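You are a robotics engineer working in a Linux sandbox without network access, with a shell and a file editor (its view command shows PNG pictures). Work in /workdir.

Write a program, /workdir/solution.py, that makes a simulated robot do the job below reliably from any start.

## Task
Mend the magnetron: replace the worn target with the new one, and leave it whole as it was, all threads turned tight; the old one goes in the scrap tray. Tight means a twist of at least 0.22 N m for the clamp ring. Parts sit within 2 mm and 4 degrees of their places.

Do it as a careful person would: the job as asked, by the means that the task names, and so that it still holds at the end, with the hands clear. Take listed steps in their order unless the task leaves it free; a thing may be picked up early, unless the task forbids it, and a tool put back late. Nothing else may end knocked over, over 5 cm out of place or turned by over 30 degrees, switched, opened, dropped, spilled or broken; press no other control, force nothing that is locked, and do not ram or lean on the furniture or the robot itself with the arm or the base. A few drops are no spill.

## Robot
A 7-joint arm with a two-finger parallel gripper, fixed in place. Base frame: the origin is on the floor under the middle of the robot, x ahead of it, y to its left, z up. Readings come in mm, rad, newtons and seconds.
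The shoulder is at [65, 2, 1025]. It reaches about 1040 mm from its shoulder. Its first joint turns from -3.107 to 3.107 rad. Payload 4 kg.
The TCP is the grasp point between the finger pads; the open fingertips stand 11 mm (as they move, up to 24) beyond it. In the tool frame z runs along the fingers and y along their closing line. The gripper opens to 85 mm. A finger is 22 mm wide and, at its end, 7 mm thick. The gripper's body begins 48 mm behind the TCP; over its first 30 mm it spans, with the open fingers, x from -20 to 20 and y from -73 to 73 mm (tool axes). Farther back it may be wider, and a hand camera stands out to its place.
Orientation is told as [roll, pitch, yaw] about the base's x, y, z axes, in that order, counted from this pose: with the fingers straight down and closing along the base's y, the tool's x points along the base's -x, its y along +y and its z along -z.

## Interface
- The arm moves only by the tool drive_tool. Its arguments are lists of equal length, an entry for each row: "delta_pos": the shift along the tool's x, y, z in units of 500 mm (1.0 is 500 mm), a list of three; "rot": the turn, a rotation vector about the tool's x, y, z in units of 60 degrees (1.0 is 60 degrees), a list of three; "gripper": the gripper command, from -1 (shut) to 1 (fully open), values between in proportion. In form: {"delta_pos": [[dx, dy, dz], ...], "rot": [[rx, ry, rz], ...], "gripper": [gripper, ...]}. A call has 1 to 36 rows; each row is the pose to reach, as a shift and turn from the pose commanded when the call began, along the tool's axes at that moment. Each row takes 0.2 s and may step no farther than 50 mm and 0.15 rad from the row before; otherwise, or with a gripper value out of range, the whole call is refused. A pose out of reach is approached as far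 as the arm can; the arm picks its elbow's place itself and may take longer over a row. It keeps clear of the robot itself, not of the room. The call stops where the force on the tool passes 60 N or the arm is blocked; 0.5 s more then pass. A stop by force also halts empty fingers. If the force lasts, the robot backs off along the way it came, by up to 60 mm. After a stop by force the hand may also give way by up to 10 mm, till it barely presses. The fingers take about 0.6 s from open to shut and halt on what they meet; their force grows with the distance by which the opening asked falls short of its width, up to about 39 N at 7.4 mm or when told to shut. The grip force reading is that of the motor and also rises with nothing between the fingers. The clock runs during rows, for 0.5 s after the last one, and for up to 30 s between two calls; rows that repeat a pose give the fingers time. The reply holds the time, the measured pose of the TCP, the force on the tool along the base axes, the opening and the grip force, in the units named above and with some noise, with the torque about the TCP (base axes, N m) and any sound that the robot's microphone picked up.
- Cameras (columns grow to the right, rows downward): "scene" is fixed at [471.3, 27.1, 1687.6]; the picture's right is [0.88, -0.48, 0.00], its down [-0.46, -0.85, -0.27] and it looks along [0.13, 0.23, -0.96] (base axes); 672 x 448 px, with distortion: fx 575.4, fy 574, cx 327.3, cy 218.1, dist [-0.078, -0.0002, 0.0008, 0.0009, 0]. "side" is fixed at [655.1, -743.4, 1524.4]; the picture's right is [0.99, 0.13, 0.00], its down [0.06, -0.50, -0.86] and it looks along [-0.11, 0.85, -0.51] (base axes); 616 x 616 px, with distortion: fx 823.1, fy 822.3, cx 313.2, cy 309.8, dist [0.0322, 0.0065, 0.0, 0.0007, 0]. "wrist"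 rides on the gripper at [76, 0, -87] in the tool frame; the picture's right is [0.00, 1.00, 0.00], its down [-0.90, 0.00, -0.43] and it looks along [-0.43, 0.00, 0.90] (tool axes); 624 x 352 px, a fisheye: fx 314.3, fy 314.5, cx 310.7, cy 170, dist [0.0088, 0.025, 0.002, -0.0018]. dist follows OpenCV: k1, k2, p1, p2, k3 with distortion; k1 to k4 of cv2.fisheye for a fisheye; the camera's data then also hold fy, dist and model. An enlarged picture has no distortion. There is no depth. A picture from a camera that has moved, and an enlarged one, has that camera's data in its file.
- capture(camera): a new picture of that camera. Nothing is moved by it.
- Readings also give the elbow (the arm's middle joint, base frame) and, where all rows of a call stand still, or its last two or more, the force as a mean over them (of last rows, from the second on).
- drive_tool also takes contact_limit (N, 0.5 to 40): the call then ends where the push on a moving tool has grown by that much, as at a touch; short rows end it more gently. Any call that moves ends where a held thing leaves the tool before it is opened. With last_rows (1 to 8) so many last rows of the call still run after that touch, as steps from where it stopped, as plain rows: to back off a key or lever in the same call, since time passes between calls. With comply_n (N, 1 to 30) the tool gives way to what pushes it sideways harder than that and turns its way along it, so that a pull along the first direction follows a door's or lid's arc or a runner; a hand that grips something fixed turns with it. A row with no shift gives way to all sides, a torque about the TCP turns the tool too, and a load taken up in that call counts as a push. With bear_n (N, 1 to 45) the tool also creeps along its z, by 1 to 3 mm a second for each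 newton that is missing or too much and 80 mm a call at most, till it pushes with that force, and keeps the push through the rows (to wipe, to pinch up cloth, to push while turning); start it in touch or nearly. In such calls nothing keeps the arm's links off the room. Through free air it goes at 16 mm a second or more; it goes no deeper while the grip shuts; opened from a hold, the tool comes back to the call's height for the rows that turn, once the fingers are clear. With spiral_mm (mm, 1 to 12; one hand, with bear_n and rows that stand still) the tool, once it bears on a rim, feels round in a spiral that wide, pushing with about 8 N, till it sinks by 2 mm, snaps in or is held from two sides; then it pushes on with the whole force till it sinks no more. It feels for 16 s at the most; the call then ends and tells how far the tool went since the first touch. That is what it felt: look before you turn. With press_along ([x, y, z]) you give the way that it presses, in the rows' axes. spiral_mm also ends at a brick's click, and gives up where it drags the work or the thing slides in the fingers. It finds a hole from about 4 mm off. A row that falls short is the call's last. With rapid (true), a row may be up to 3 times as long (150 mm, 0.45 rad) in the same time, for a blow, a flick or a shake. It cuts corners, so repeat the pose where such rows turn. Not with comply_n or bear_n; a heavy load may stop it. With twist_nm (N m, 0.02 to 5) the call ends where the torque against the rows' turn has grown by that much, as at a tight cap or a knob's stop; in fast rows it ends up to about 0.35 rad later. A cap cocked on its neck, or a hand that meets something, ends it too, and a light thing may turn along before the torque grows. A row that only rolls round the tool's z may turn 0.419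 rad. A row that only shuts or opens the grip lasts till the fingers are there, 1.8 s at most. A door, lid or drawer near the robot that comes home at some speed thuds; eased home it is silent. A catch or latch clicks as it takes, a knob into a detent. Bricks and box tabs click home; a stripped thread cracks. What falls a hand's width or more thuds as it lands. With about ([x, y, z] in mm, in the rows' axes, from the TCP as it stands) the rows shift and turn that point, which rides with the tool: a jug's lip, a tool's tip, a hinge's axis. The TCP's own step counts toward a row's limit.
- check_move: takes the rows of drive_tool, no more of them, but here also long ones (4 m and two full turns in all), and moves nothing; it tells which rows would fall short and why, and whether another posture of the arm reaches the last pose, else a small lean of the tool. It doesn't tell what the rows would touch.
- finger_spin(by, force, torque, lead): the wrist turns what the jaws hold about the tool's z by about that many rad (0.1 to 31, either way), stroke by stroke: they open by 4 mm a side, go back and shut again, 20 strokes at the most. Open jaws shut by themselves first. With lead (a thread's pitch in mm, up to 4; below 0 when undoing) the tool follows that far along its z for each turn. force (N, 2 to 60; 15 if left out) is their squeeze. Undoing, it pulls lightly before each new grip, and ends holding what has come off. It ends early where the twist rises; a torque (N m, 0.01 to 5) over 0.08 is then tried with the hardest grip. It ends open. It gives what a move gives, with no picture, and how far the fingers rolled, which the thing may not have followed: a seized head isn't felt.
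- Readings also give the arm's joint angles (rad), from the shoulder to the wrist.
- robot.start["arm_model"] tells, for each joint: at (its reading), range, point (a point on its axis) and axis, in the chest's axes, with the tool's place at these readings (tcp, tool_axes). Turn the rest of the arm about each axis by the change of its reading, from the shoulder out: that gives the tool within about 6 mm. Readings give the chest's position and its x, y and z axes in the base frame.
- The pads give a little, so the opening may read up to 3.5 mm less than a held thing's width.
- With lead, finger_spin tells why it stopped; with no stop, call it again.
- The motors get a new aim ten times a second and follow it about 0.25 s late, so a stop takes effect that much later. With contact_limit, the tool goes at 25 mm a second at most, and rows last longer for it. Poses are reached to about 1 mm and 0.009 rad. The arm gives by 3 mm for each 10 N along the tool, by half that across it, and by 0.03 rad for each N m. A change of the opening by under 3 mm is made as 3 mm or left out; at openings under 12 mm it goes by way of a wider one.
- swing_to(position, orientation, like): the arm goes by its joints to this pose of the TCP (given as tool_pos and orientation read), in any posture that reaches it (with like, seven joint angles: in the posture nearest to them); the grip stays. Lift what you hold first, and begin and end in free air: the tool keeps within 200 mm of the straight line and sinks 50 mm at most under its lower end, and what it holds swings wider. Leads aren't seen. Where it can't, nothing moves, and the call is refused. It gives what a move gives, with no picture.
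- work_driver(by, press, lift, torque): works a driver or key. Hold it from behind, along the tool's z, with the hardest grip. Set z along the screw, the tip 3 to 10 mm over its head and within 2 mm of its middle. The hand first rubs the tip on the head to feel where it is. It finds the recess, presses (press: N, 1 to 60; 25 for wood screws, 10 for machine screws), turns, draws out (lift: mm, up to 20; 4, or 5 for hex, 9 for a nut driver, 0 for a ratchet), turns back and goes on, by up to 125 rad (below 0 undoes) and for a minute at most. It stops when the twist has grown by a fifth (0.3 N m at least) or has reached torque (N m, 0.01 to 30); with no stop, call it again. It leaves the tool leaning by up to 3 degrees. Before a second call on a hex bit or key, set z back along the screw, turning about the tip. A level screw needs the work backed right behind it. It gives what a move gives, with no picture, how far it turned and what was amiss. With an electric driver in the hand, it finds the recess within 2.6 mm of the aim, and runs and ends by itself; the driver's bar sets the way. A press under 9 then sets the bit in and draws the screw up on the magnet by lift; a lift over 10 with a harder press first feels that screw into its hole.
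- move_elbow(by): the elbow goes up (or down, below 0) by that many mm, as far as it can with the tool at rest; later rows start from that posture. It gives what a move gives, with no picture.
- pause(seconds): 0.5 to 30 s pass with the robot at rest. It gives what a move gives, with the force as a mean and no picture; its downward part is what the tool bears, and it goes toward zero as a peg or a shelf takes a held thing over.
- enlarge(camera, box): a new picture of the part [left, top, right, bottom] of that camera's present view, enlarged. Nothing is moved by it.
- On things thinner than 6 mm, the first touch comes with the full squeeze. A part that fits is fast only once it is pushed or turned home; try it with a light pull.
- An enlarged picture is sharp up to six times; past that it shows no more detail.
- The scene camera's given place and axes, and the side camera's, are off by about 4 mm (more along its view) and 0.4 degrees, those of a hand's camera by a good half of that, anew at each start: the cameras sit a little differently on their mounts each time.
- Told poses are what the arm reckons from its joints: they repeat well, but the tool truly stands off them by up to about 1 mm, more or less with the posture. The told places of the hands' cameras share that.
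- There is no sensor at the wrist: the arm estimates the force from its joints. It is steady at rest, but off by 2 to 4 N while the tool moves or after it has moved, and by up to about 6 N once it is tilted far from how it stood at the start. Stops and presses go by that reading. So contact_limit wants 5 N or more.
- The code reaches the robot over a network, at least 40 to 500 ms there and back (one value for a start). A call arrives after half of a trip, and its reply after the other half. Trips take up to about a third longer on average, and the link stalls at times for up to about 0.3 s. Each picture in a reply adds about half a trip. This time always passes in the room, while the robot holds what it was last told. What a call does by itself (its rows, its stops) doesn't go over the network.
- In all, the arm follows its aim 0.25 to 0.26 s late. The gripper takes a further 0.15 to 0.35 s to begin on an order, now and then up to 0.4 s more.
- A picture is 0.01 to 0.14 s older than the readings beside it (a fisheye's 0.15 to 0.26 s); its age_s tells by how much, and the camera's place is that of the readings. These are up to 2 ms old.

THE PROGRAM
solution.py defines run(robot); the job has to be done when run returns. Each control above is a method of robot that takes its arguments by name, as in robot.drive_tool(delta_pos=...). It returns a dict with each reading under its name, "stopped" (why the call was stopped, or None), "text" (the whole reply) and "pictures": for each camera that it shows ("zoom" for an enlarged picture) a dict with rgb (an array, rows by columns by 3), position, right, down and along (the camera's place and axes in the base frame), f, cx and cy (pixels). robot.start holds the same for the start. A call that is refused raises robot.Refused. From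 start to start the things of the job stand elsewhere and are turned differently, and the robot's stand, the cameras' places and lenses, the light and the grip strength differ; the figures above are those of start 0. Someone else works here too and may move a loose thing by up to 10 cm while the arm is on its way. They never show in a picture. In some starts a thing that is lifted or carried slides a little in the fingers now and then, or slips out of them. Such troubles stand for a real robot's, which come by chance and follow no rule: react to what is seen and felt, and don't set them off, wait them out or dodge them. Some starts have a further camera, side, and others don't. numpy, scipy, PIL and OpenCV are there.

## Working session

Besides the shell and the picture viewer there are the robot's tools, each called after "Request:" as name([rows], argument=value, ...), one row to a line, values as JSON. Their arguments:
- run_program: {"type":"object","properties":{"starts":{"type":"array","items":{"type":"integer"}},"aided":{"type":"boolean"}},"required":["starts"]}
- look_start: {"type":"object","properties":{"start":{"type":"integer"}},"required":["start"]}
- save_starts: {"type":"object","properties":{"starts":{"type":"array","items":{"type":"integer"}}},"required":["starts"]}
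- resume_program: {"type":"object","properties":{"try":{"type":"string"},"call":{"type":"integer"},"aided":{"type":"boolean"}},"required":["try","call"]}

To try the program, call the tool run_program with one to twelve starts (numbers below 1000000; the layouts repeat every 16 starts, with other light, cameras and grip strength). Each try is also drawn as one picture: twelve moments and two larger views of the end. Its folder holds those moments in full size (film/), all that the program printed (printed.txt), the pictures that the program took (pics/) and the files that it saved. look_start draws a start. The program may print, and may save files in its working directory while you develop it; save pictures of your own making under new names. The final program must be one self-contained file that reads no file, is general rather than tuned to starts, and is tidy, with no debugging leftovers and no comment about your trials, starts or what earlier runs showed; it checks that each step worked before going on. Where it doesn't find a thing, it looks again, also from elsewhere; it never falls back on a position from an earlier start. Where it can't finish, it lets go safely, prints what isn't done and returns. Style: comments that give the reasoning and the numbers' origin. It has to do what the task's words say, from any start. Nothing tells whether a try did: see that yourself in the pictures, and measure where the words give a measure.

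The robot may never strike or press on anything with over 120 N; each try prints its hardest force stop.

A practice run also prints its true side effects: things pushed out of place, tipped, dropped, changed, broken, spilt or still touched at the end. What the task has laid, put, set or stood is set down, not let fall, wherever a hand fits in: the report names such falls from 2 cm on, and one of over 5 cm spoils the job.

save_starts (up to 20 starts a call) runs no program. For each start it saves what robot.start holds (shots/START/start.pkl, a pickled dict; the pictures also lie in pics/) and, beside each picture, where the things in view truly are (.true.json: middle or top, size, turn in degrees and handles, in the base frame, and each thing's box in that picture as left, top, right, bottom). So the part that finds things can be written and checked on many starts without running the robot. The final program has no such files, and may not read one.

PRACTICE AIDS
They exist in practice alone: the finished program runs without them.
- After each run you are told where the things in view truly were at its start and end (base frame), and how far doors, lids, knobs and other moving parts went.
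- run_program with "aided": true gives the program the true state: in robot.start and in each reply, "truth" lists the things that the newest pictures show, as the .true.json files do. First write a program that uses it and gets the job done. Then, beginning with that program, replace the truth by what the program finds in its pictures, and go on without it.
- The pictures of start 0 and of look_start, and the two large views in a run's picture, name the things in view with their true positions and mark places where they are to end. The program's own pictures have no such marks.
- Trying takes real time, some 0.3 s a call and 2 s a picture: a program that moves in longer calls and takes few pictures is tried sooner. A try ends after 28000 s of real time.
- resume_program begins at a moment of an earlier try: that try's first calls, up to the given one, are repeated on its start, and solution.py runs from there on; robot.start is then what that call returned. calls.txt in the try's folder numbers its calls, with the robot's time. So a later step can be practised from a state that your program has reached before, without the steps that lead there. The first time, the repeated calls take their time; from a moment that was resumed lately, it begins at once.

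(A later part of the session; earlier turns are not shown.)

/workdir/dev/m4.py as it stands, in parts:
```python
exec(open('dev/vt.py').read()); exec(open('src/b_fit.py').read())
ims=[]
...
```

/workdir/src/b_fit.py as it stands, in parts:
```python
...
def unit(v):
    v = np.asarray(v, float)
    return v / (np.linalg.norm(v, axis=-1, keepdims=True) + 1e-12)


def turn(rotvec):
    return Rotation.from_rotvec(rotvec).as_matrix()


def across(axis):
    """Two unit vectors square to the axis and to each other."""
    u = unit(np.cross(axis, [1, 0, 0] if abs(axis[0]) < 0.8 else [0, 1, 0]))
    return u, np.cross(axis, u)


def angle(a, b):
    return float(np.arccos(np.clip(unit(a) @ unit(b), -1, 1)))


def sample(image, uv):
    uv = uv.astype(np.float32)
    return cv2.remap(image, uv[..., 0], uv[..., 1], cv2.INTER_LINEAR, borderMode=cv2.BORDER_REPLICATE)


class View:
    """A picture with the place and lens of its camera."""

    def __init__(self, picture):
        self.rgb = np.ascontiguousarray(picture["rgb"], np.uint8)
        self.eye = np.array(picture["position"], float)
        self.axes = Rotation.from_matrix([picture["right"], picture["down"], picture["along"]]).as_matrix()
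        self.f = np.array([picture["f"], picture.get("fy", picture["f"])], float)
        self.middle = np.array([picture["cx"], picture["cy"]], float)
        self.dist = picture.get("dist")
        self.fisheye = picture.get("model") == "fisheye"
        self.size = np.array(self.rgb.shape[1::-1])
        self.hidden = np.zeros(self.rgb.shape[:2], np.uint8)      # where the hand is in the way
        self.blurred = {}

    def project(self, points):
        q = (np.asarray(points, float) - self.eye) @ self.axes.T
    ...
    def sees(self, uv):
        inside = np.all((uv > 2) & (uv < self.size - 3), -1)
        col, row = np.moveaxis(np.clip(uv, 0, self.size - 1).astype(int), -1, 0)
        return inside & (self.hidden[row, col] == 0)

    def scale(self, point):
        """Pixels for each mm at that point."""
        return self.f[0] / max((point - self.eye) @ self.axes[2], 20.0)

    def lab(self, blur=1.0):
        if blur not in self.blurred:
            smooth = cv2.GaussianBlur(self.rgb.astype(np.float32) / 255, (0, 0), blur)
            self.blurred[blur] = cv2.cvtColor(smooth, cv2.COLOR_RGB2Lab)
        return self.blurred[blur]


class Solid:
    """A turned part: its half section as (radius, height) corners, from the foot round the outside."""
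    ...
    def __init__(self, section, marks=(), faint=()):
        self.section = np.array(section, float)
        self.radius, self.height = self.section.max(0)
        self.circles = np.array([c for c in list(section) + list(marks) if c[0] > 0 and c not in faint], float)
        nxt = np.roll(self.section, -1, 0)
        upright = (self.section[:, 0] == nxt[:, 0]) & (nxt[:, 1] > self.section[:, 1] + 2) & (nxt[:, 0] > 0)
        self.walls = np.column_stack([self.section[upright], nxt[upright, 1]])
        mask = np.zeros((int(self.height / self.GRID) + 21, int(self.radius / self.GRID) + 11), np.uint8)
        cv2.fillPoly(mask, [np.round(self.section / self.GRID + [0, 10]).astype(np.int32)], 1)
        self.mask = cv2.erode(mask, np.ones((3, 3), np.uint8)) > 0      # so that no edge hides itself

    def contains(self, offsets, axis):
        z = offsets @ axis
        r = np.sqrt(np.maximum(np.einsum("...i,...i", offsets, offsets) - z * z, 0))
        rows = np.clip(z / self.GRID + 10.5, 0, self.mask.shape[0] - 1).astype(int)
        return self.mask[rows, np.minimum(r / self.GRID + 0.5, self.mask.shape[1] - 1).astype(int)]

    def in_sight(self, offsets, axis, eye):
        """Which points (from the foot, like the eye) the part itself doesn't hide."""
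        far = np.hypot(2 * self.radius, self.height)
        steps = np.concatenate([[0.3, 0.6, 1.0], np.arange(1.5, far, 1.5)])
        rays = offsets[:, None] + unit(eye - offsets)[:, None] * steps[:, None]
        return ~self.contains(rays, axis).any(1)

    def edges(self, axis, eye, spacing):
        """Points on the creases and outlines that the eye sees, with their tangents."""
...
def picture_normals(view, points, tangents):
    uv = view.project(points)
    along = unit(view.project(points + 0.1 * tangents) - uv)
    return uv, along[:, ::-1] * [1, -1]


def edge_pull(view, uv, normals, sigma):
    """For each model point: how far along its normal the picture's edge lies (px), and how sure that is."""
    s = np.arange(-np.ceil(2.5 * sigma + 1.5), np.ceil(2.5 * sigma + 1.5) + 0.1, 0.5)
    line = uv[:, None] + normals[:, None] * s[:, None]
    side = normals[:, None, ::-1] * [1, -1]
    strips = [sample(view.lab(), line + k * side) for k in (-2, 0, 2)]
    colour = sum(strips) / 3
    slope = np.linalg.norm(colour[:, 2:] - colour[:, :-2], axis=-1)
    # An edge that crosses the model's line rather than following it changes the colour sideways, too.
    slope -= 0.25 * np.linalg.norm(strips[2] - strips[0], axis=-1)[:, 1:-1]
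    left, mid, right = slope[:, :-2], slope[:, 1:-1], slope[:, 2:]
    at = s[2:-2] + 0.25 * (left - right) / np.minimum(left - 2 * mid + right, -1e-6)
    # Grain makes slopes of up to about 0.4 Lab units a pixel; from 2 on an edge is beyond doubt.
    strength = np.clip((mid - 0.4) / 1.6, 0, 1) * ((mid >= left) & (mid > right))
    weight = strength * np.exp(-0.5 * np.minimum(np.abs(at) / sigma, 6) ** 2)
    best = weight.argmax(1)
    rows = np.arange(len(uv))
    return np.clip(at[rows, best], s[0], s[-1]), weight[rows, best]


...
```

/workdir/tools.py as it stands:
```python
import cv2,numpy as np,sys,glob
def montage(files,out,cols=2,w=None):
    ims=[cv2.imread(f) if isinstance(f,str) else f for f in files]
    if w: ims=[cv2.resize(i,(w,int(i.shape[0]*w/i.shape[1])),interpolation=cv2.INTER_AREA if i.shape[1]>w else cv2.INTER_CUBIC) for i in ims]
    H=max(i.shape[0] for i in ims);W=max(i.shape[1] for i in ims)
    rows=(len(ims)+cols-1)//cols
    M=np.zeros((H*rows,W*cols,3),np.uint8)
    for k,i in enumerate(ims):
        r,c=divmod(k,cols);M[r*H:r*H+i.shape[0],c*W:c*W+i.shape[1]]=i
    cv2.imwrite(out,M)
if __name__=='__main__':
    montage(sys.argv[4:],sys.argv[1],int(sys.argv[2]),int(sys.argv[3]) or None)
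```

View /workdir/tmp/a.png

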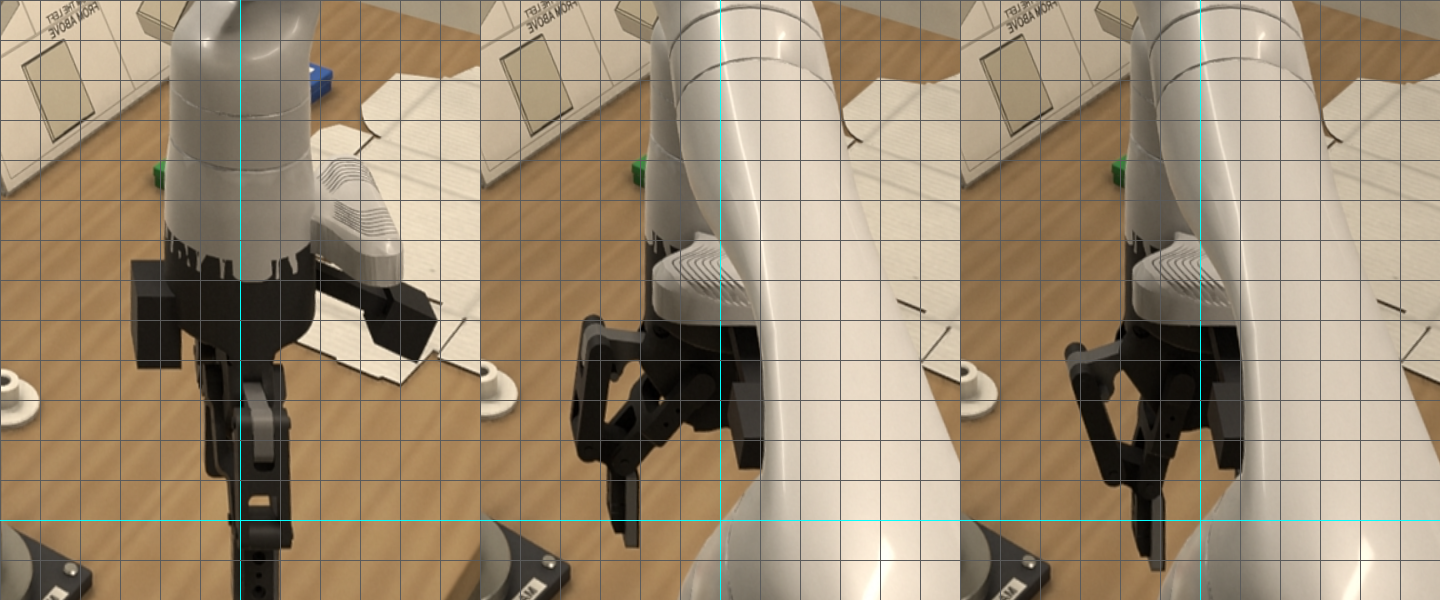

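```bash
cd /workdir
cat > src/a_head.py <<'E'
"""Replaces the worn target of a sputter magnetron.

The dust cover, the shield and the clamp ring come off and are stood on free bench, the worn target goes in the
scrap tray, and all goes back over the new target. Every part is a turned one, so one method finds each of them in
any pose: its edges are fitted to the hand camera's pictures. Every step is a loop of look, grip, carry and set
down that ends only when a look shows the part where it belongs; that also deals with slips and moved things.

Lengths are in mm, angles in rad, forces in N. A part's pose is its foot (the middle of its lowest face as it
sits in the magnetron) and its axis.
"""
import itertools

import cv2
import numpy as np
from scipy import ndimage
from scipy.spatial.transform import Rotation

UP = np.array([0.0, 0.0, 1.0])
BENCH = 740.0       # nominal height of the bench; a touch on the magnetron gives the true one


class Trouble(Exception):
    """A step went wrong in a way that a new look and a new go may put right."""


class Stuck(Exception):
    """The job can't go on."""


E
python3 - <<'E'
s=open('src/b_fit.py').read()
s=s.replace('''    def __init__(self, picture):
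        self.rgb''','''    def __init__(self, picture, wood=WOOD):
        self.rgb''')
s=s.replace('''        self.blurred = {}

    def project''','''        self.lab = cv2.cvtColor(cv2.GaussianBlur(self.rgb.astype(np.float32) / 255, (0, 0), 1), cv2.COLOR_RGB2Lab)
        self.wood = wood

    def project''')
s=s.replace('''    def lab(self, blur=1.0):
        if blur not in self.blurred:
            smooth = cv2.GaussianBlur(self.rgb.astype(np.float32) / 255, (0, 0), blur)
            self.blurred[blur] = cv2.cvtColor(smooth, cv2.COLOR_RGB2Lab)
        return self.blurred[blur]
''','''    def colours(self, points):
        """The colours that these points (an array of at least two dimensions) show, and which are in view."""
        uv = self.project(points)
        return sample(cv2.blur(self.rgb, (3, 3)), uv), self.sees(uv)

    def shows(self, materials, points):
        """Which points show one of these materials, and which are in view at all."""
        rgb, seen = self.colours(points)
        return looks_like(materials, rgb, self.wood) & seen, seen

    def outline(self, points, mask):
        """Marks the hull of these points, as far as they lie before the camera."""
        ahead = points[(points - self.eye) @ self.axes[2] > 15]
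        if len(ahead) > 2:
            cv2.fillConvexPoly(mask, cv2.convexHull(np.clip(self.project(ahead), -9999, 9999).astype(np.int32)), 1)
''')
s=s.replace("view.lab()","view.lab")
s=s.replace('''class View:''','''# Colours are told by their tint, (log red/green, log blue/green), against that of the bench's wood in the same
# camera. That leaves out both the brightness and the camera's colour cast.
WOOD = np.array([0.18, -0.30])      # the wood's tint with no cast, till it has been measured


def tint(rgb):
    log = np.log(rgb.astype(np.float32) + 4)
    return np.stack([log[..., 0] - log[..., 1], log[..., 2] - log[..., 1]], -1)


def looks_like(materials, rgb, wood):
    red, blue = np.moveaxis(tint(rgb) - wood, -1, 0)
    lit, glare = rgb.max(-1) > 40, rgb[..., :2].min(-1) > 238
    tests = {"wood": lit & ~glare & (abs(red + 0.5 * blue) < 0.075) & (red - blue > -0.13) & (red - blue < 0.24),
             "red": lit & (red > 0.35) & (blue > 0.02),
             "orange": lit & (red > 0.2) & (blue < 0.0),
             "yellow": lit & (red < 0.3) & (blue + 0.5 * red < -0.2),
             "grey": lit & (red < -0.04) & (blue > 0.08),
             "dark": rgb.max(-1) < 90,
             "glare": glare}
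    return np.any([tests[name] for name in materials.split()], 0)


class View:''')
s=s.replace('''        mask = np.zeros((int(self.height''','''        self.skin = np.concatenate([a + (b - a) * np.linspace(0, 1, int(np.hypot(*(b - a)) / 3) + 2)[1:, None]
                                    for a, b in zip(self.section, nxt) if a[0] + b[0] > 0])
        mask = np.zeros((int(self.height''')
s=s.replace('''    def contains(self''','''    def surface(self, axis, count=36):
        """Points all over the part, from its foot."""
        u, v = across(axis)
        t = np.linspace(0, 2 * np.pi, count, endpoint=False)[:, None, None]
        return (self.skin[:, :1] * (np.cos(t) * u + np.sin(t) * v) + self.skin[:, 1:] * axis).reshape(-1, 3)

    def lowest(self, axis):
        """Height of the lowest point over the foot."""
        return (self.section @ [-np.hypot(*axis[:2]), axis[2]]).min()

    def contains(self''')
s+='''

def directions(most, step):
    """Axes about a step apart that lean by up to so much."""
    return [np.array([np.sin(lean) * np.cos(t), np.sin(lean) * np.sin(t), np.cos(lean)])
            for lean in np.linspace(0, most, int(round(most / step)) + 1)
            for t in np.linspace(0, 2 * np.pi, max(1, int(round(2 * np.pi * np.sin(lean) / step))), endpoint=False)]


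def edge_maps(view, point, known):
    """The picture's edges near a point at one pixel a mm, in eight directions, without those of known parts."""
    shrink = 1 / view.scale(point)
    lab = cv2.GaussianBlur(cv2.resize(view.lab, None, fx=shrink, fy=shrink, interpolation=cv2.INTER_AREA), (0, 0), 0.6)
    dx, dy = cv2.Sobel(lab, cv2.CV_32F, 1, 0) / 8, cv2.Sobel(lab, cv2.CV_32F, 0, 1) / 8
    mute = cv2.dilate(cv2.resize(view.hidden, lab.shape[1::-1], interpolation=cv2.INTER_NEAREST), None)
    maps = []
    for t in np.arange(8) * np.pi / 8:
        c, s = np.float32(np.cos(t)), np.float32(np.sin(t))
        slope = np.linalg.norm(c * dx + s * dy, axis=-1) - np.linalg.norm(c * dy - s * dx, axis=-1)
        maps.append(np.clip((slope - 0.5) / 2.5, 0, 1) * (mute == 0))
    for solid, foot, axis in known:
        points, tangents = solid.edges(axis, view.eye - foot, 1.0)
        uv, normals = picture_normals(view, foot + points, tangents)
        for (u, v), k in zip(np.round((uv + 0.5) * shrink - 0.5).astype(int), direction_bins(normals)):
            for near in (k - 1, k, k + 1):
                cv2.circle(maps[near % 8], (int(u), int(v)), 1, 0, -1)
    # Less what lies all round: print and clutter have edges everywhere, and would match anything.
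    return [np.pad(cv2.GaussianBlur(m, (0, 0), 0.9) - 0.7 * cv2.blur(m, (13, 13)), 200) for m in maps], shrink


def direction_bins(normals):
    return np.round(np.arctan2(normals[:, 1], normals[:, 0]) / (np.pi / 8)).astype(int) % 8


def search(solid, views, trials, known=(), count=5):
    """The likeliest few poses, roughly. trials are pairs of an axis and the feet to try with it, all near by."""
    maps = [edge_maps(view, trials[0][1].mean(0), known) for view in views]
    ranked = []
    for axis, feet in trials:
        foot, middle, score = feet.mean(0), axis * solid.height / 2, 0
        for view, (strength, shrink) in zip(views, maps):
            # Over a short way a part's outline hardly changes, so one template slides over all the places.
            points, tangents = solid.edges(axis, view.eye - foot, 3.0)
            uv, normals = picture_normals(view, foot + points, tangents)
            steps = np.clip(np.round((uv - view.project(foot + middle)) * shrink), -99, 99).astype(int)
            places = np.round((view.project(feet + middle) + 0.5) * shrink - 0.5).astype(int) + 200
            places = np.clip(places, 100, np.array(strength[0].shape[::-1]) - 101)
            (left, top), (right, bottom) = places.min(0), places.max(0) + 1
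            total = np.zeros((bottom - top, right - left), np.float32)
            for (du, dv), k in zip(steps, direction_bins(normals)):
                total += strength[k][top + dv:bottom + dv, left + du:right + du]
            score = score + total[places[:, 1] - top, places[:, 0] - left] / np.sqrt(len(steps) + 1)
        for _ in range(2):
            best = score.argmax()
            ranked.append((score[best], feet[best], axis))
            score[np.linalg.norm(feet - feet[best], axis=1) < 20] = -np.inf
    poses = []
    for _, foot, axis in sorted(ranked, key=lambda entry: -entry[0]):
        if len(poses) < count and all(angle(axis, a) > 0.35 or np.linalg.norm(foot - f) > 10 for f, a in poses):
            poses.append((foot, axis))
    return poses


'''
open('src/b_fit.py','w').write(s)
E
cat > src/c_parts.py <<'E'
# ---------------------------------------------------------------------------------------------
# The parts and the hand; sizes as measured in enlarged side views
# ---------------------------------------------------------------------------------------------

class Part:
    """A loose part, and what is known of its whereabouts."""

    def __init__(self, name, solid, seat, width, band, tips, topples, colours, own):
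        self.name, self.solid = name, solid
        self.seat = seat            # height of its foot over the bench when it is fitted
        self.width = width          # across the wall that is gripped
        self.band = band            # from where to where that wall goes, over the foot
        self.tips = tips            # how far down the fingertips may go, over the foot
        self.topples = topples      # let go at less tilt than this, it falls back on its foot
        self.colours = colours      # what most of it looks like
        self.own = own              # and what tells it from its surroundings
        self.foot = self.axis = None
        self.turned = 0.0           # how far the hand has turned it about the vertical

    @property
    def pose(self):
        return self.solid, self.foot, self.axis

    @property
    def middle(self):
        return self.foot + self.axis * self.solid.height / 2


def make_parts():
    """Cover, shield, ring, worn and new target. Chamfers of half a mm are faint: they make no edge of their own."""
    cover = Solid([(0, 0), (17.4, 0), (18.6, 1.2), (18.6, 5), (24.6, 5), (25, 5.4), (25, 7.5), (24.5, 8), (10, 8),
                   (10, 22.5), (8.5, 24), (0, 24)], faint=[(18.6, 1.2), (25, 5.4), (24.5, 8), (10, 8)])
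    shield = Solid([(25.4, 0), (28.5, 0), (28.5, 54.4), (28.15, 54.85), (19.3, 55), (19.3, 53), (25.4, 53)],
                   faint=[(28.5, 54.4), (19.3, 53), (25.4, 53)])
    ring = Solid([(20.3, 0), (24, 0), (24, 22.3), (23.8, 22.7), (17.3, 22.8), (16, 21.5), (16, 20), (20.3, 20)],
                 faint=[(24, 22.3), (16, 21.5), (20.3, 20)])
    disc = [(0, 0), (4, 0), (5, 1), (5, 6), (19, 6), (19, 14), (0, 14)]
    worn = Solid(disc, marks=[(19, 11), (15.3, 14), (5, 14)], faint=[(5, 1)])
    new = Solid(disc, marks=[(19, 11)], faint=[(5, 1)])
    # The tips stop 2.5 mm over the cover's flange, and 1.5 mm over the post, which is wider than the target on it.
    # The toppling angles are those at which the middle of the mass stands over the rim.
    return [Part("dust cover", cover, 90, 20, (9, 23), 10.5, 1.43, "red", "red"),
            Part("shield", shield, 40, 57, (0, 55), 27, 0.75, "grey wood glare dark", "grey glare"),
            Part("clamp ring", ring, 64, 48, (0, 23), 3.5, 1.08, "yellow glare wood", "yellow"),
            Part("worn target", worn, 70, 38, (6, 14), 7.5, 1.38, "yellow orange glare dark", "yellow orange"),
            Part("new target", new, 70, 38, (6, 14), 7.5, 1.38, "yellow orange glare", "yellow orange")]


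# Flange, collar, insulator and threaded post with its bore. They stand on a square plate.
BODY = Solid([(0, 0), (46.2, 0), (46.2, 21.6), (45.9, 22.1), (28.8, 22.2), (28.8, 39.8), (25, 40), (25, 50.3),
              (23.6, 52.1), (19.8, 52.1), (20.1, 74.5), (19.5, 76), (6.25, 76), (5.2, 75), (5.2, 68), (0, 68)],
             faint=[(46.2, 0), (46.2, 21.6), (25, 50.3), (20.1, 74.5), (5.2, 75), (5.2, 68)])
PLATE_HALF, PLATE_TOP = 61, 13      # with the heads of its screws
# All of it with the shield and the cover on.
WHOLE = Solid([(0, 0), (46.2, 0), (46.2, 21.6), (45.9, 22.1), (28.8, 22.2), (28.8, 39.8), (28.5, 40), (28.5, 94.4),
               (28.15, 94.85), (25, 95), (25, 97.5), (24.5, 98), (10, 98), (10, 112.5), (8.5, 114), (0, 114)],
              faint=[(46.2, 0), (46.2, 21.6), (28.5, 40), (28.5, 94.4), (24.5, 98), (10, 98)])
TRAY_HALF, TRAY_FLOOR, TRAY_RIM = np.array([55.0, 42.5]), 4, 20


def fingertip(gap):
    """How far the tips stand beyond the TCP: they swing on links of 57.5 mm, from 11 mm when open to 24 when shut."""
    return np.sqrt(57.5**2 - (gap / 2 - 5.5) ** 2) - 33


def hand_boxes(gap):
    """Lattices of points in the tool frame: pad, back and links of each finger, then body, wrist and camera."""
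    tip, half = fingertip(gap), gap / 2
    boxes = []
    for side in (1, -1):
        boxes += [((-11, 11), (side * half, side * (half + 7)), (tip - 37.5, tip), 4),
                  ((-9, 9), (side * (half + 7), side * (half + 14)), (tip - 37.5, tip - 6.5), 7),
                  ((-20, 20), (side * half, side * (half + 31)), (-60, tip - 35), 12)]
    boxes += [((-20, 20), (-73, 73), (-100, -48), 15), ((-55, 40), (-40, 40), (-130, -80), 20),
              ((-45, 45), (-45, 45), (-310, -130), 30), ((40, 98), (-18, 18), (-120, -78), 15),
              ((45, 80), (-47, 47), (-180, -125), 24)]
    return [np.array(list(itertools.product(*[np.linspace(a, b, int(abs(b - a) / step) + 2) for a, b in spans])))
            for *spans, step in boxes]


E
cat > dev/vt.py <<'E'
import numpy as np, cv2, pickle, sys, glob, time, json
sys.path.insert(0,'/workdir')
from tools import montage
for f in sorted(glob.glob('/workdir/src/[a-z]_*.py')): exec(compile(open(f).read(),f,'exec'))
np.set_printoptions(precision=2,suppress=True,linewidth=200)
def load(run):
    S=pickle.load(open(run+'/shots.pkl','rb'))
    for s in S: s['cam']['rgb']=cv2.imdecode(s['cam']['rgb'],1)
    return S
def tr(s,name):
    for t in s['truth']:
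        if t['name']==name: return t
def overlay(view,solid,foot,axis,img=None,col=(0,255,0),sp=1.5):
    img=view.rgb[:,:,::-1].copy() if img is None else img
    p,t=solid.edges(np.array(axis,float),view.eye-foot,sp); uv=view.project(foot+p)
    for u in uv[view.sees(uv)]: cv2.circle(img,(int(u[0]*16),int(u[1]*16)),14,col,-1,cv2.LINE_AA,4)
    return img
EXACT={0:(523.26,268.70),1:(523.26,339.41),2:(452.55,410.12),3:(417.19,445.48),5:(523.26,480.83),10:(560,-30),14:(452.55,339.41)}
E
cat > dev/m5.py <<'E'
exec(open('dev/vt.py').read())
S=load('runs/012_start1'); ims=[]
for i in (14,20,26,41,45,16,35,38):
    s=S[i]; v=View(s['cam'])
    for b in hand_boxes(s['gap'])[:7]: v.outline(s['p']+b@s['R'].T,v.hidden)
    im=v.rgb[:,:,::-1].copy(); cv2.drawContours(im,cv2.findContours(v.hidden,cv2.RETR_LIST,cv2.CHAIN_APPROX_NONE)[0],-1,(0,255,0),2); ims.append(im)
montage(ims,'tmp/a.png',4,400)
E
python3 dev/m5.py
```

```text
(no output)
```

View /workdir/tmp/a.png

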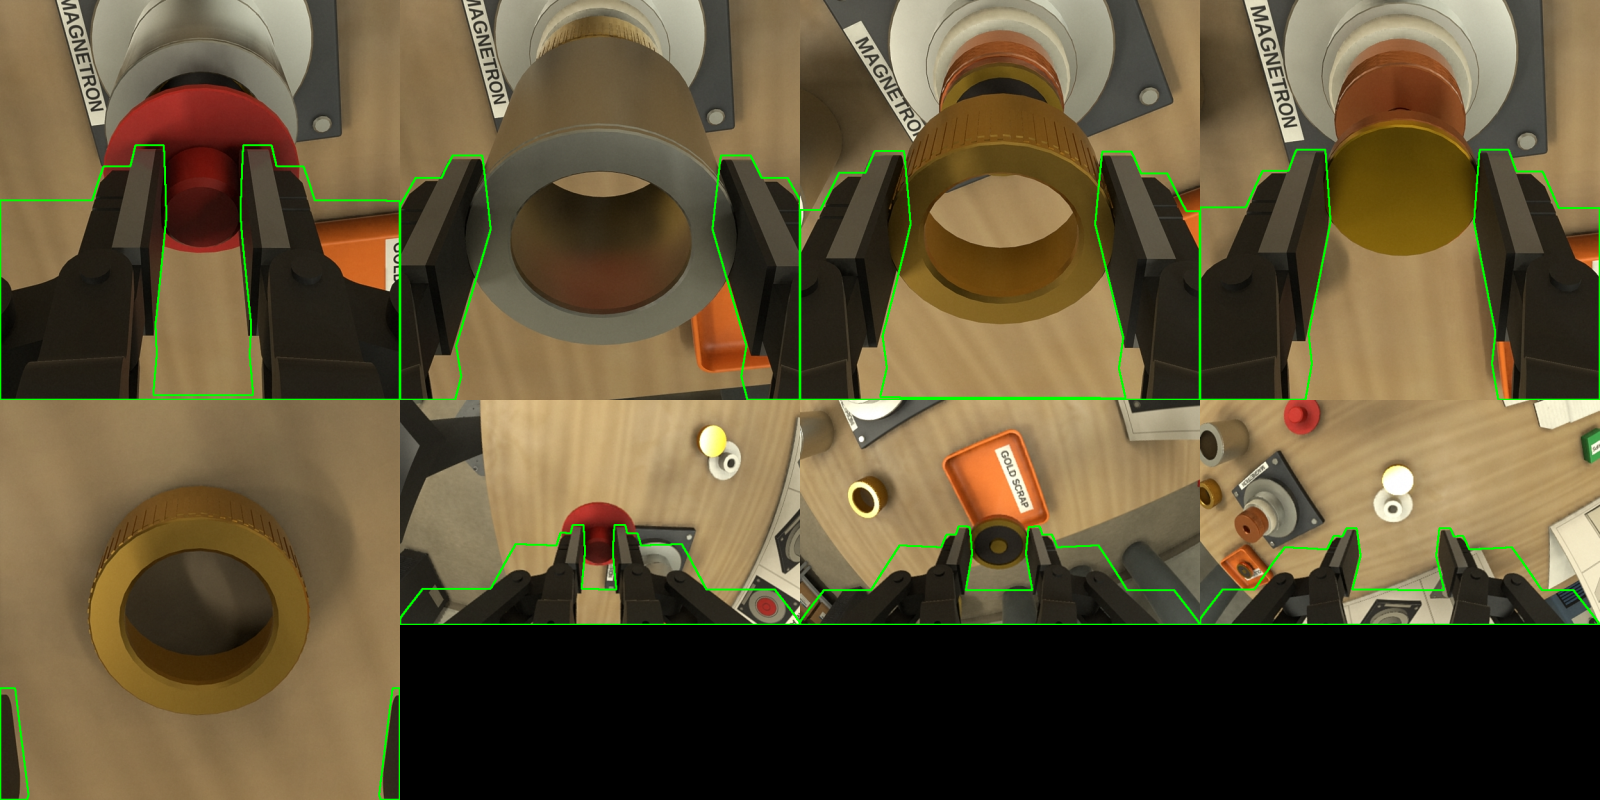

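```bash
cd /workdir; python3 - <<'E'
s=open('src/b_fit.py').read()
a=s.index('def edge_pull'); b=s.index('def directions')
s=s[:a]+'''def edge_misfit(view, points, tangents, sigma):
    """Looks for the picture's edges within about sigma mm of a model's. Gives for each model point the way in
    space that moves it across its edge, how far along that the edge lies, and how sure that is."""
    px = view.scale(points.mean(0))
    sigma = max(sigma * px, 0.7)
    uv, normals = picture_normals(view, points, tangents)
    s = np.arange(-np.ceil(2.5 * sigma + 1.5), np.ceil(2.5 * sigma + 1.5) + 0.1, 0.5)
    line = uv[:, None] + normals[:, None] * s[:, None]
    strips = [sample(view.lab, line + k * normals[:, None, ::-1] * [1, -1]) for k in (-2, 0, 2)]
    colour = sum(strips) / 3
    slope = np.linalg.norm(colour[:, 2:] - colour[:, :-2], axis=-1)
    # An edge that crosses the model's line rather than following it changes the colour sideways, too.
    slope -= 0.25 * np.linalg.norm(strips[2] - strips[0], axis=-1)[:, 1:-1]
    left, mid, right = slope[:, :-2], slope[:, 1:-1], slope[:, 2:]
    at = np.clip(s[2:-2] + 0.25 * (left - right) / np.minimum(left - 2 * mid + right, -1e-6), s[0], s[-1])
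    # Grain makes slopes of up to about 0.4 Lab units a pixel; from 2 on an edge is beyond doubt.
    weight = np.clip((mid - 0.4) / 1.6, 0, 1) * ((mid >= left) & (mid > right)) * np.exp(-0.5 * (at / sigma) ** 2)
    best = np.arange(len(uv)), weight.argmax(1)
    ways = np.stack([((view.project(points + 0.1 * e) - uv) * normals).sum(1) for e in np.eye(3)], 1) / (0.1 * px)
    return ways, at[best] / px, weight[best]


def edges_in_view(view, solid, foot, axis, known=()):
    points, tangents = solid.edges(axis, view.eye - foot, 1.5)
    points = foot + points
    keep = view.sees(view.project(points))
    for other, its_foot, its_axis in known:
        keep &= other.in_sight(points - its_foot, its_axis, view.eye - its_foot)
    return points[keep], tangents[keep]


NARROWING = (2.5, 1.5, 0.9, 0.5, 0.3, 0.2)      # mm: a fit draws on ever nearer edges


def fit(solid, foot, axis, views, slack=1.5, hold=np.zeros((6, 6)), known=()):
    """Moves a part's pose till its edges lie on those in the views; gives foot, axis and the share of edges found.

    slack is how far off the first guess may be. hold ties shift and turn to that guess, in units of what one edge
    point weighs. known are the poses of other parts, which may hide this one."""
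    foot, axis = np.array(foot, float), unit(axis)
    hold = hold + np.diag([1e-3] * 3 + [1.0] * 3)
    moved, found = np.zeros(6), 0.0
    for sigma in (s for s in NARROWING if s <= slack):
        seen = [(view, *edges_in_view(view, solid, foot, axis, known)) for view in views]
        seen = [entry for entry in seen if len(entry[1]) > 20]
        if not seen:
            return foot, axis, 0.0
        for _ in range(4):
            pivot = foot + axis * solid.height / 2
            normal, pull, weights = hold.copy(), -hold @ moved, []
            for view, points, tangents in seen:
                ways, misfit, weight = edge_misfit(view, points, tangents, sigma)
                rows = np.hstack([ways, np.cross(points - pivot, ways)])
                normal += rows.T @ (rows * weight[:, None])
                pull += rows.T @ (weight * misfit)
                weights.append(weight)
            found = float(np.concatenate(weights).mean())
            step = np.linalg.solve(normal, pull)
            moved += step
            rot = turn(step[3:])
            foot, axis = pivot + step[:3] + rot @ (foot - pivot), rot @ axis
            seen = [(view, pivot + step[:3] + (points - pivot) @ rot.T, tangents @ rot.T)
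                    for view, points, tangents in seen]
            if np.abs(step * [1, 1, 1, 20, 20, 20]).max() < 0.05 * sigma:
                break
    return foot, axis, found


def fit_mount(solid, foot, shots):
    """From views of a standing solid, each with the tool's axes: where it stands, and by what shift and turn (tool
    frame) the camera sits off its told place. Rolling the hand between the views tells the two apart."""
    told = [(view.eye, view.axes) for view, _ in shots]
    prior = np.diag([1 / 2.0**2] * 3 + [1 / 0.004**2] * 3 + [1e-3] * 2)      # the mount's stated tolerance
    error = np.zeros(8)
    for sigma in np.repeat(NARROWING, 3):
        normal, pull = prior.copy(), -prior @ error
        for (view, tool), (eye, axes) in zip(shots, told):
            view.eye, view.axes = eye + tool @ error[:3], axes @ turn(tool @ error[3:6]).T
            points, tangents = edges_in_view(view, solid, foot + [*error[6:], 0], UP)
            ways, misfit, weight = edge_misfit(view, points, tangents, sigma)
            rows = np.hstack([-ways @ tool, -np.cross(points - view.eye, ways) @ tool, ways[:, :2]])
            normal += rows.T @ (rows * weight[:, None])
            pull += rows.T @ (weight * misfit)
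        error += np.linalg.solve(normal, pull)
    return foot + [*error[6:], 0], error[:3], error[3:6]


'''+s[b:]
open('src/b_fit.py','w').write(s)
E
cat > dev/m6.py <<'E'
exec(open('dev/vt.py').read())
P={p.name:p for p in make_parts()}
def mk(s,m=None):
    v=View(s['cam'])
    if m is not None: v.eye=v.eye+s['R']@m[0]; v.axes=v.axes@turn(s['R']@m[1]).T
    for b in hand_boxes(s['gap'])[:7]: v.outline(s['p']+b@s['R'].T,v.hidden)
    return v
if __name__=='__main__':
  for st in (1,2,3,10,14):
    S=load(f'runs/012_start{st}'); F0=np.array([*EXACT[st],740.])
    C=[(mk(s),s['R']) for s in S if s['tag']=='cal' and 'dist' not in s['cam']]
    t0=time.time(); F,dt,dw=fit_mount(WHOLE,F0+[1.5,-1,0],C); print('start',st,F-F0,dt,dw*1000,round(time.time()-t0,1),fit(WHOLE,F,UP,[c[0] for c in C],.2)[2])
    m=(dt,dw); pickle.dump((F,m),open(f'tmp/cal{st}.pkl','wb'))
    for s in S:
        t=s['tag']; nm={'top shield':'shield','top ring':'clamp ring','top worn':'worn target','top new':'new target','top ring new':'clamp ring','top shield new':'shield','top cover':'dust cover'}.get(t)
        if nm:
            p=P[nm]; v=mk(s,m); f0=F+[0,0,p.seat]; kn=[(BODY,F,UP)]
            f,a,q=fit(p.solid,f0,UP,[v],1.5,known=kn); f2,a2,q2=fit(p.solid,f0,UP,[v],1.5,hold=np.diag([1e4,1e4,0,1e7,1e7,1e7]),known=kn)
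            print('  ',t,f-f0,np.degrees(a[:2]),round(q,2),'| z only',(f2-f0)[2].round(2),round(q2,2),tr(s,nm)['foot_top_z'])
        if t.startswith('hand') and st in(1,2):
            nm=' '.join(t.split()[1:-1]); p=P[nm]; v=mk(s,m); c=np.array(tr(s,nm)['centre'])-[0,0,p.solid.height/2]
            f,a,q=fit(p.solid,c,UP,[v],1.5); f2,a2,q2=fit(p.solid,c+s['R']@[1,0,2],UP,[v],2.5)
            print('     ',t,s['R'].T@(f-s['p']),np.degrees(s['R'].T@a)[:2],round(q,2),'err',s['R'].T@(f-c),'alt',s['R'].T@(f2-f),tr(s,nm)['tilt'])
E
python3 dev/m6.py
```

```text
start 1 [-0.3   0.01  0.  ] [-1.21  0.18  2.35] [ 0.48 -2.12 -0.09] 0.7 0.7374007249343637
      hand dust cover lifted [ 0.18 -0.48 34.19] [-0.17  0.11] 0.75 err [-0.38 -0.42 -0.31] alt [-0.03  0.01  0.05] 0
      hand dust cover over [-0.28  0.01 34.86] [-0.22 -0.05] 0.74 err [ 0.03 -0.33  0.36] alt [ 0.14 -0.02  0.07] 0
      hand dust cover low [-0.23 -0.33 34.42] [-0.22  0.09] 0.76 err [ 0.16 -0.88  0.52] alt [ 0.   -0.02  0.05] 0
   top shield [-0.72  0.26  0.47] [-0.19  0.5 ] 0.8 | z only -1.21 0.49 [780.0, 835.0]
      hand shield lifted [-0.5   0.09 54.89] [ 1.03 -0.1 ] 0.79 err [-0.25 -0.85  0.2 ] alt [-0.    0.01  0.  ] 0
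      hand shield over [-0.69  0.24 54.8 ] [ 0.44 -0.11] 0.8 err [ 0.15 -0.25  0.  ] alt [-0.01  0.04 -0.  ] 0
      hand shield low [-0.47  0.1  54.47] [ 0.86 -0.2 ] 0.75 err [ 0.2  -0.09 -0.23] alt [ 0.07 -0.05 -0.12] 0
   top ring [-0.25  0.47  0.77] [-0.01  0.69] 0.69 | z only -0.18 0.58 [804.0, 827.0]
      hand clamp ring lifted [ 0.91 -0.34 23.72] [-0.05  0.24] 0.63 err [ 0.05 -0.69 -0.48] alt [ 0.01  0.   -0.  ] 0
      hand clamp ring over [ 0.4   0.24 23.25] [0.06 0.09] 0.64 err [ 0.4  -0.04  0.05] alt [-0.33 -0.01  0.11] 0
      hand clamp ring low [ 0.87 -0.68 23.84] [-0.04  0.14] 0.67 err [ 0.45 -0.8  -0.46] alt [-0.01  0.    0.  ] 0
   top worn [ 0.16 -0.16  0.47] [-0.43  0.39] 0.92 | z only 0.65 0.9 [810.0, 824.0]
      hand worn target lifted [-0.38  0.16 30.57] [ 0.22 -0.38] 0.86 err [-0.34 -0.12  0.07] alt [-0.01  0.    0.01] 0
      hand worn target over [-0.22 -0.11 30.64] [ 0.49 -0.24] 0.88 err [-0.44 -0.19  0.35] alt [ 0.01 -0.01 -0.01] 0
      hand worn target low [ 0.31 -0.18 31.07] [ 0.33 -0.14] 0.9 err [-0.05 -0.37  0.07] alt [ 0.01 -0.02 -0.  ] 0
      hand new target lifted [ 0.14  0.52 32.83] [-1.29 -0.47] 0.85 err [-0.71  0.23  1.43] alt [-0.27  0.04  0.3 ] 0
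      hand new target over [ 0.64 -0.19 33.1 ] [-0.34  1.1 ] 0.76 err [-0.89 -0.82  1.5 ] alt [-0.37  0.09  0.42] 0
      hand new target seated [ 0.7   0.17 32.51] [-0.7  -1.12] 0.78 err [-0.16  0.24  1.01] alt [ 1.5  -0.11 -1.55] 0
   top new [ 0.09 -0.96 -1.4 ] [-0.06  0.35] 0.88 | z only 0.06 0.51 [810.0, 824.0]
      hand clamp ring lifted [ 0.21  0.24 22.97] [-0.31 -0.2 ] 0.64 err [-0.03 -0.01  0.17] alt [-0.36 -0.02  0.15] 0
      hand clamp ring over [-0.04  0.4  22.99] [-0.23 -0.3 ] 0.71 err [ 0.1  -0.35  0.09] alt [-0.01 -0.01  0.02] 0
      hand clamp ring seated [ 1.35  0.42 22.98] [-0.53 -0.19] 0.74 err [ 0.74 -0.53 -0.42] alt [ 0.02  0.01 -0.01] 0
   top ring new [-0.45  0.1   0.47] [-0.44  0.55] 0.76 | z only -0.46 0.66 [804.0, 827.0]
      hand shield lifted [-0.04  0.17 55.07] [ 0.29 -0.52] 0.8 err [ 0.27 -0.49 -0.03] alt [ 0.08 -0.07 -0.26] 0
      hand shield over [ 0.13  0.36 54.61] [ 0.79 -0.42] 0.8 err [-0.03 -0.73  0.42] alt [-0.   -0.01  0.  ] 0
      hand shield seated [ 0.24 -0.06 54.87] [ 0.26 -0.47] 0.73 err [-0.23 -1.    0.38] alt [ 0.03 -0.07 -0.23] 0
   top shield new [-0.55  0.11  1.32] [-0.2   0.56] 0.79 | z only -0.07 0.54 [781.0, 836.0]
      hand dust cover lifted [-0.21  0.3  34.58] [ 0.31 -0.13] 0.71 err [-0.16 -0.06  0.08] alt [ 0.16 -0.    0.09] 0
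      hand dust cover over [-0.65  0.14 34.06] [ 0.38 -0.33] 0.75 err [-0.01  0.07  0.37] alt [-0.01 -0.02  0.02] 0
      hand dust cover seated [-0.19 -0.17 34.78] [0.28 0.01] 0.77 err [-0.07 -0.53  0.88] alt [ 0.   -0.    0.01] 0
   top cover [-0.12  0.37  2.19] [-0.04  0.11] 0.78 | z only 1.55 0.65 [833.0, 857.0]
start 2 [ 0.27 -0.81  0.  ] [0.74 1.06 2.64] [-1.35 -3.08 -0.54] 0.7 0.7502110608178993
      hand dust cover lifted [-0.93 -0.53 34.71] [-0.02 -0.09] 0.72 err [-0.59 -0.11  0.51] alt [ 0.04 -0.01 -0.03] 0
      hand dust cover over [-0.41 -0.7  34.64] [ 0.03 -0.15] 0.69 err [-0.56 -0.79  0.74] alt [ 0.   -0.   -0.01] 0
      hand dust cover low [-1.05 -0.28 34.44] [ 0.01 -0.08] 0.72 err [-1.2  -0.37  0.44] alt [ 0.02  0.01 -0.  ] 0
   top shield [-0.62  0.03  0.36] [ 0.36 -0.03] 0.74 | z only -0.13 0.59 [780.0, 835.0]
      hand shield lifted [-1.1  -0.33 55.05] [ 0.78 -0.1 ] 0.8 err [-1.32  0.05 -0.15] alt [-0.01 -0.    0.  ] 0
      hand shield over [-1.09 -0.1  54.8 ] [ 0.85 -0.09] 0.83 err [-1.61 -0.3  -0.21] alt [-0.  0.  0.] 0
      hand shield low [-1.15 -0.41 54.78] [ 0.75 -0.11] 0.71 err [-0.45 -0.36 -0.12] alt [ 0.    0.01 -0.  ] 0
   top ring [-0.29  0.12  1.12] [0.31 0.7 ] 0.71 | z only 0.61 0.67 [804.0, 827.0]
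      hand clamp ring lifted [-0.42 -0.54 26.69] [ 0.1  -0.13] 0.62 err [-1.23 -0.5  -0.01] alt [ 0.02  0.   -0.02] 1
      hand clamp ring over [-1.18 -0.3  26.55] [ 0.36 -0.29] 0.64 err [-0.88 -0.91 -0.14] alt [-0.34 -0.06  0.08] 1
      hand clamp ring low [-0.04 -1.09 27.1 ] [1.5  0.11] 0.61 err [-0.97  0.2   0.1 ] alt [-0.01 -0.01  0.01] 0
   top worn [-0.57  0.52 -1.71] [-0.02  0.18] 0.93 | z only -3.06 0.67 [810.0, 824.0]
      hand worn target lifted [-0.65 -0.19 31.07] [ 0.16 -0.15] 0.88 err [-0.81 -0.32  0.07] alt [-0.02 -0.01  0.02] 0
      hand worn target over [-1.56 -0.51 31.57] [ 0.25 -0.  ] 0.89 err [-1.48 -0.54  0.77] alt [-3.07 -0.4   1.83] 0
      hand worn target low [-0.33 -0.98 31.31] [0.15 0.14] 0.87 err [-1.24 -0.74  0.41] alt [-0.    0.01 -0.  ] 0
start 3 [0.02 0.74 0.  ] [-1.93  1.09  4.93] [-3.49 -2.34 -0.31] 0.7 0.7111860236974837
   top shield [-0.03 -0.45  0.35] [-0.17  0.41] 0.81 | z only 0.17 0.66 [780.0, 835.0]
start 10 [ 0.55 -0.26  0.  ] [-1.21 -1.26  2.36] [-0.61  2.34  0.31] 0.7 0.7099404094457153
   top shield [-0.17  0.16  0.33] [0.34 0.28] 0.77 | z only -0.13 0.72 [780.0, 835.0]
   top ring [0.18 0.5  1.27] [0.37 0.46] 0.7 | z only 0.37 0.59 [804.0, 827.0]
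   top worn [ 0.01 -0.34 -0.62] [0.02 0.72] 0.93 | z only -0.28 0.92 [810.0, 824.0]
start 14 [-0.51 -0.57  0.  ] [0.62 1.7  1.52] [-0.08  1.91 -0.51] 0.7 0.7514951684168563
   top shield [-0.01  0.02  0.63] [-0.02  0.39] 0.8 | z only 0.34 0.73 [780.0, 835.0]
   top ring [-0.27  0.53  1.14] [0.14 0.61] 0.72 | z only 0.19 0.58 [804.0, 827.0]
   top worn [ 0.26 -0.   -0.22] [-0.34  0.41] 0.92 | z only -0.11 0.76 [810.0, 824.0]
```

```bash
cd /workdir; cat > dev/m7.py <<'E'
exec(open('dev/m6.py').read().split('if __name__')[0])
S=load('runs/012_start1'); F,m=pickle.load(open('tmp/cal1.pkl','rb'))
for i in (1,6,14,15,17,41):
    s=S[i]; c=s['cam']; v=View(c); print(s['tag'],c['position'],c['right'],c.get('age_s'),s['R'].T@(v.eye-s['p']),np.round(Rotation.from_matrix(v.axes@s['R']).as_rotvec(),4).tolist())
print(S[6]['cam'].keys())
for top in ([(19,14)],[(18.8,14)],[(19,13.6),(18.6,14)]):
  sol=Solid([(0,0),(4,0),(5,1),(5,6),(19,6)]+([(19,13.7)] if top[0][0]<19 else [])+top+[(0,14)],marks=[(19,11)],faint=[(5,1),(19,13.7)]); out=[]
  for st in (1,2,10,14):
    S=load(f'runs/012_start{st}'); F,m=pickle.load(open(f'tmp/cal{st}.pkl','rb'))
    for s in S:
        t=tr(s,'new target')
        if 'dist' not in s['cam'] and 'new' in s['tag'] and s['tag'].split()[1]=='new' and t and t['tilt']==0:
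            c=np.array(t['centre'])-[0,0,7.]; f,a,q=fit(sol,c,UP,[mk(s,m)],2.5); out.append((round(f[2]-c[2],1),round(q,2)))
  print(top,[(float(a),b) for a,b in out])
S=load('runs/012_start1'); cv2.imwrite('tmp/a.png',np.hstack([cv2.resize(S[i]['cam']['rgb'][150:450,160:460,::-1],None,fx=2,fy=2) for i in (41,43)]))
E
python3 dev/m7.py
```

```text
start wrist [ 375.2   88.5 1148.9] [-0.  1. -0.] 0.22 [ 75.8    0.36 -87.2 ] [0.3478, 0.3484, -1.5421]
cal [450.7 316.5 996.8] [-0.33  0.95 -0.  ] 0.205 [ 75.5    0.68 -87.23] [0.3488, 0.349, -1.5404]
hand dust cover lifted [477.8 401.5 971.8] [ 0.81  0.59 -0.  ] 0.219 [ 76.39  -0.06 -87.61] [0.347, 0.3499, -1.5418]
hand dust cover over [327.8 415.3 971.5] [0.66 0.75 0.  ] 0.221 [ 75.86   0.22 -87.  ] [0.3471, 0.3487, -1.5413]
hand dust cover low [328.4 415.1 868.3] [0.66 0.75 0.  ] 0.214 [ 75.95   0.02 -87.4 ] [0.347, 0.3495, -1.5412]
hand new target over [478.2 400.9 957.5] [ 0.8   0.59 -0.  ] 0.199 [ 76.32  -0.   -86.9 ] [0.3474, 0.3482, -1.5411]
dict_keys(['position', 'right', 'down', 'along', 'f', 'cx', 'cy', 'age_s', 'rgb'])
[(19, 14)] [(-1.2, 0.79), (-1.5, 0.84), (-1.8, 0.75), (-2.3, 0.74), (-1.9, 0.85), (-5.1, 0.85)]
[(18.8, 14)] [(-0.6, 0.68), (-1.4, 0.92), (-0.8, 0.82), (-0.8, 0.82), (-0.8, 0.84), (-4.3, 0.93)]
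[(19, 13.6), (18.6, 14)] [(-0.3, 0.63), (-1.2, 0.88), (-0.7, 0.84), (-0.7, 0.84), (-0.8, 0.85), (-4.1, 0.78)]
```

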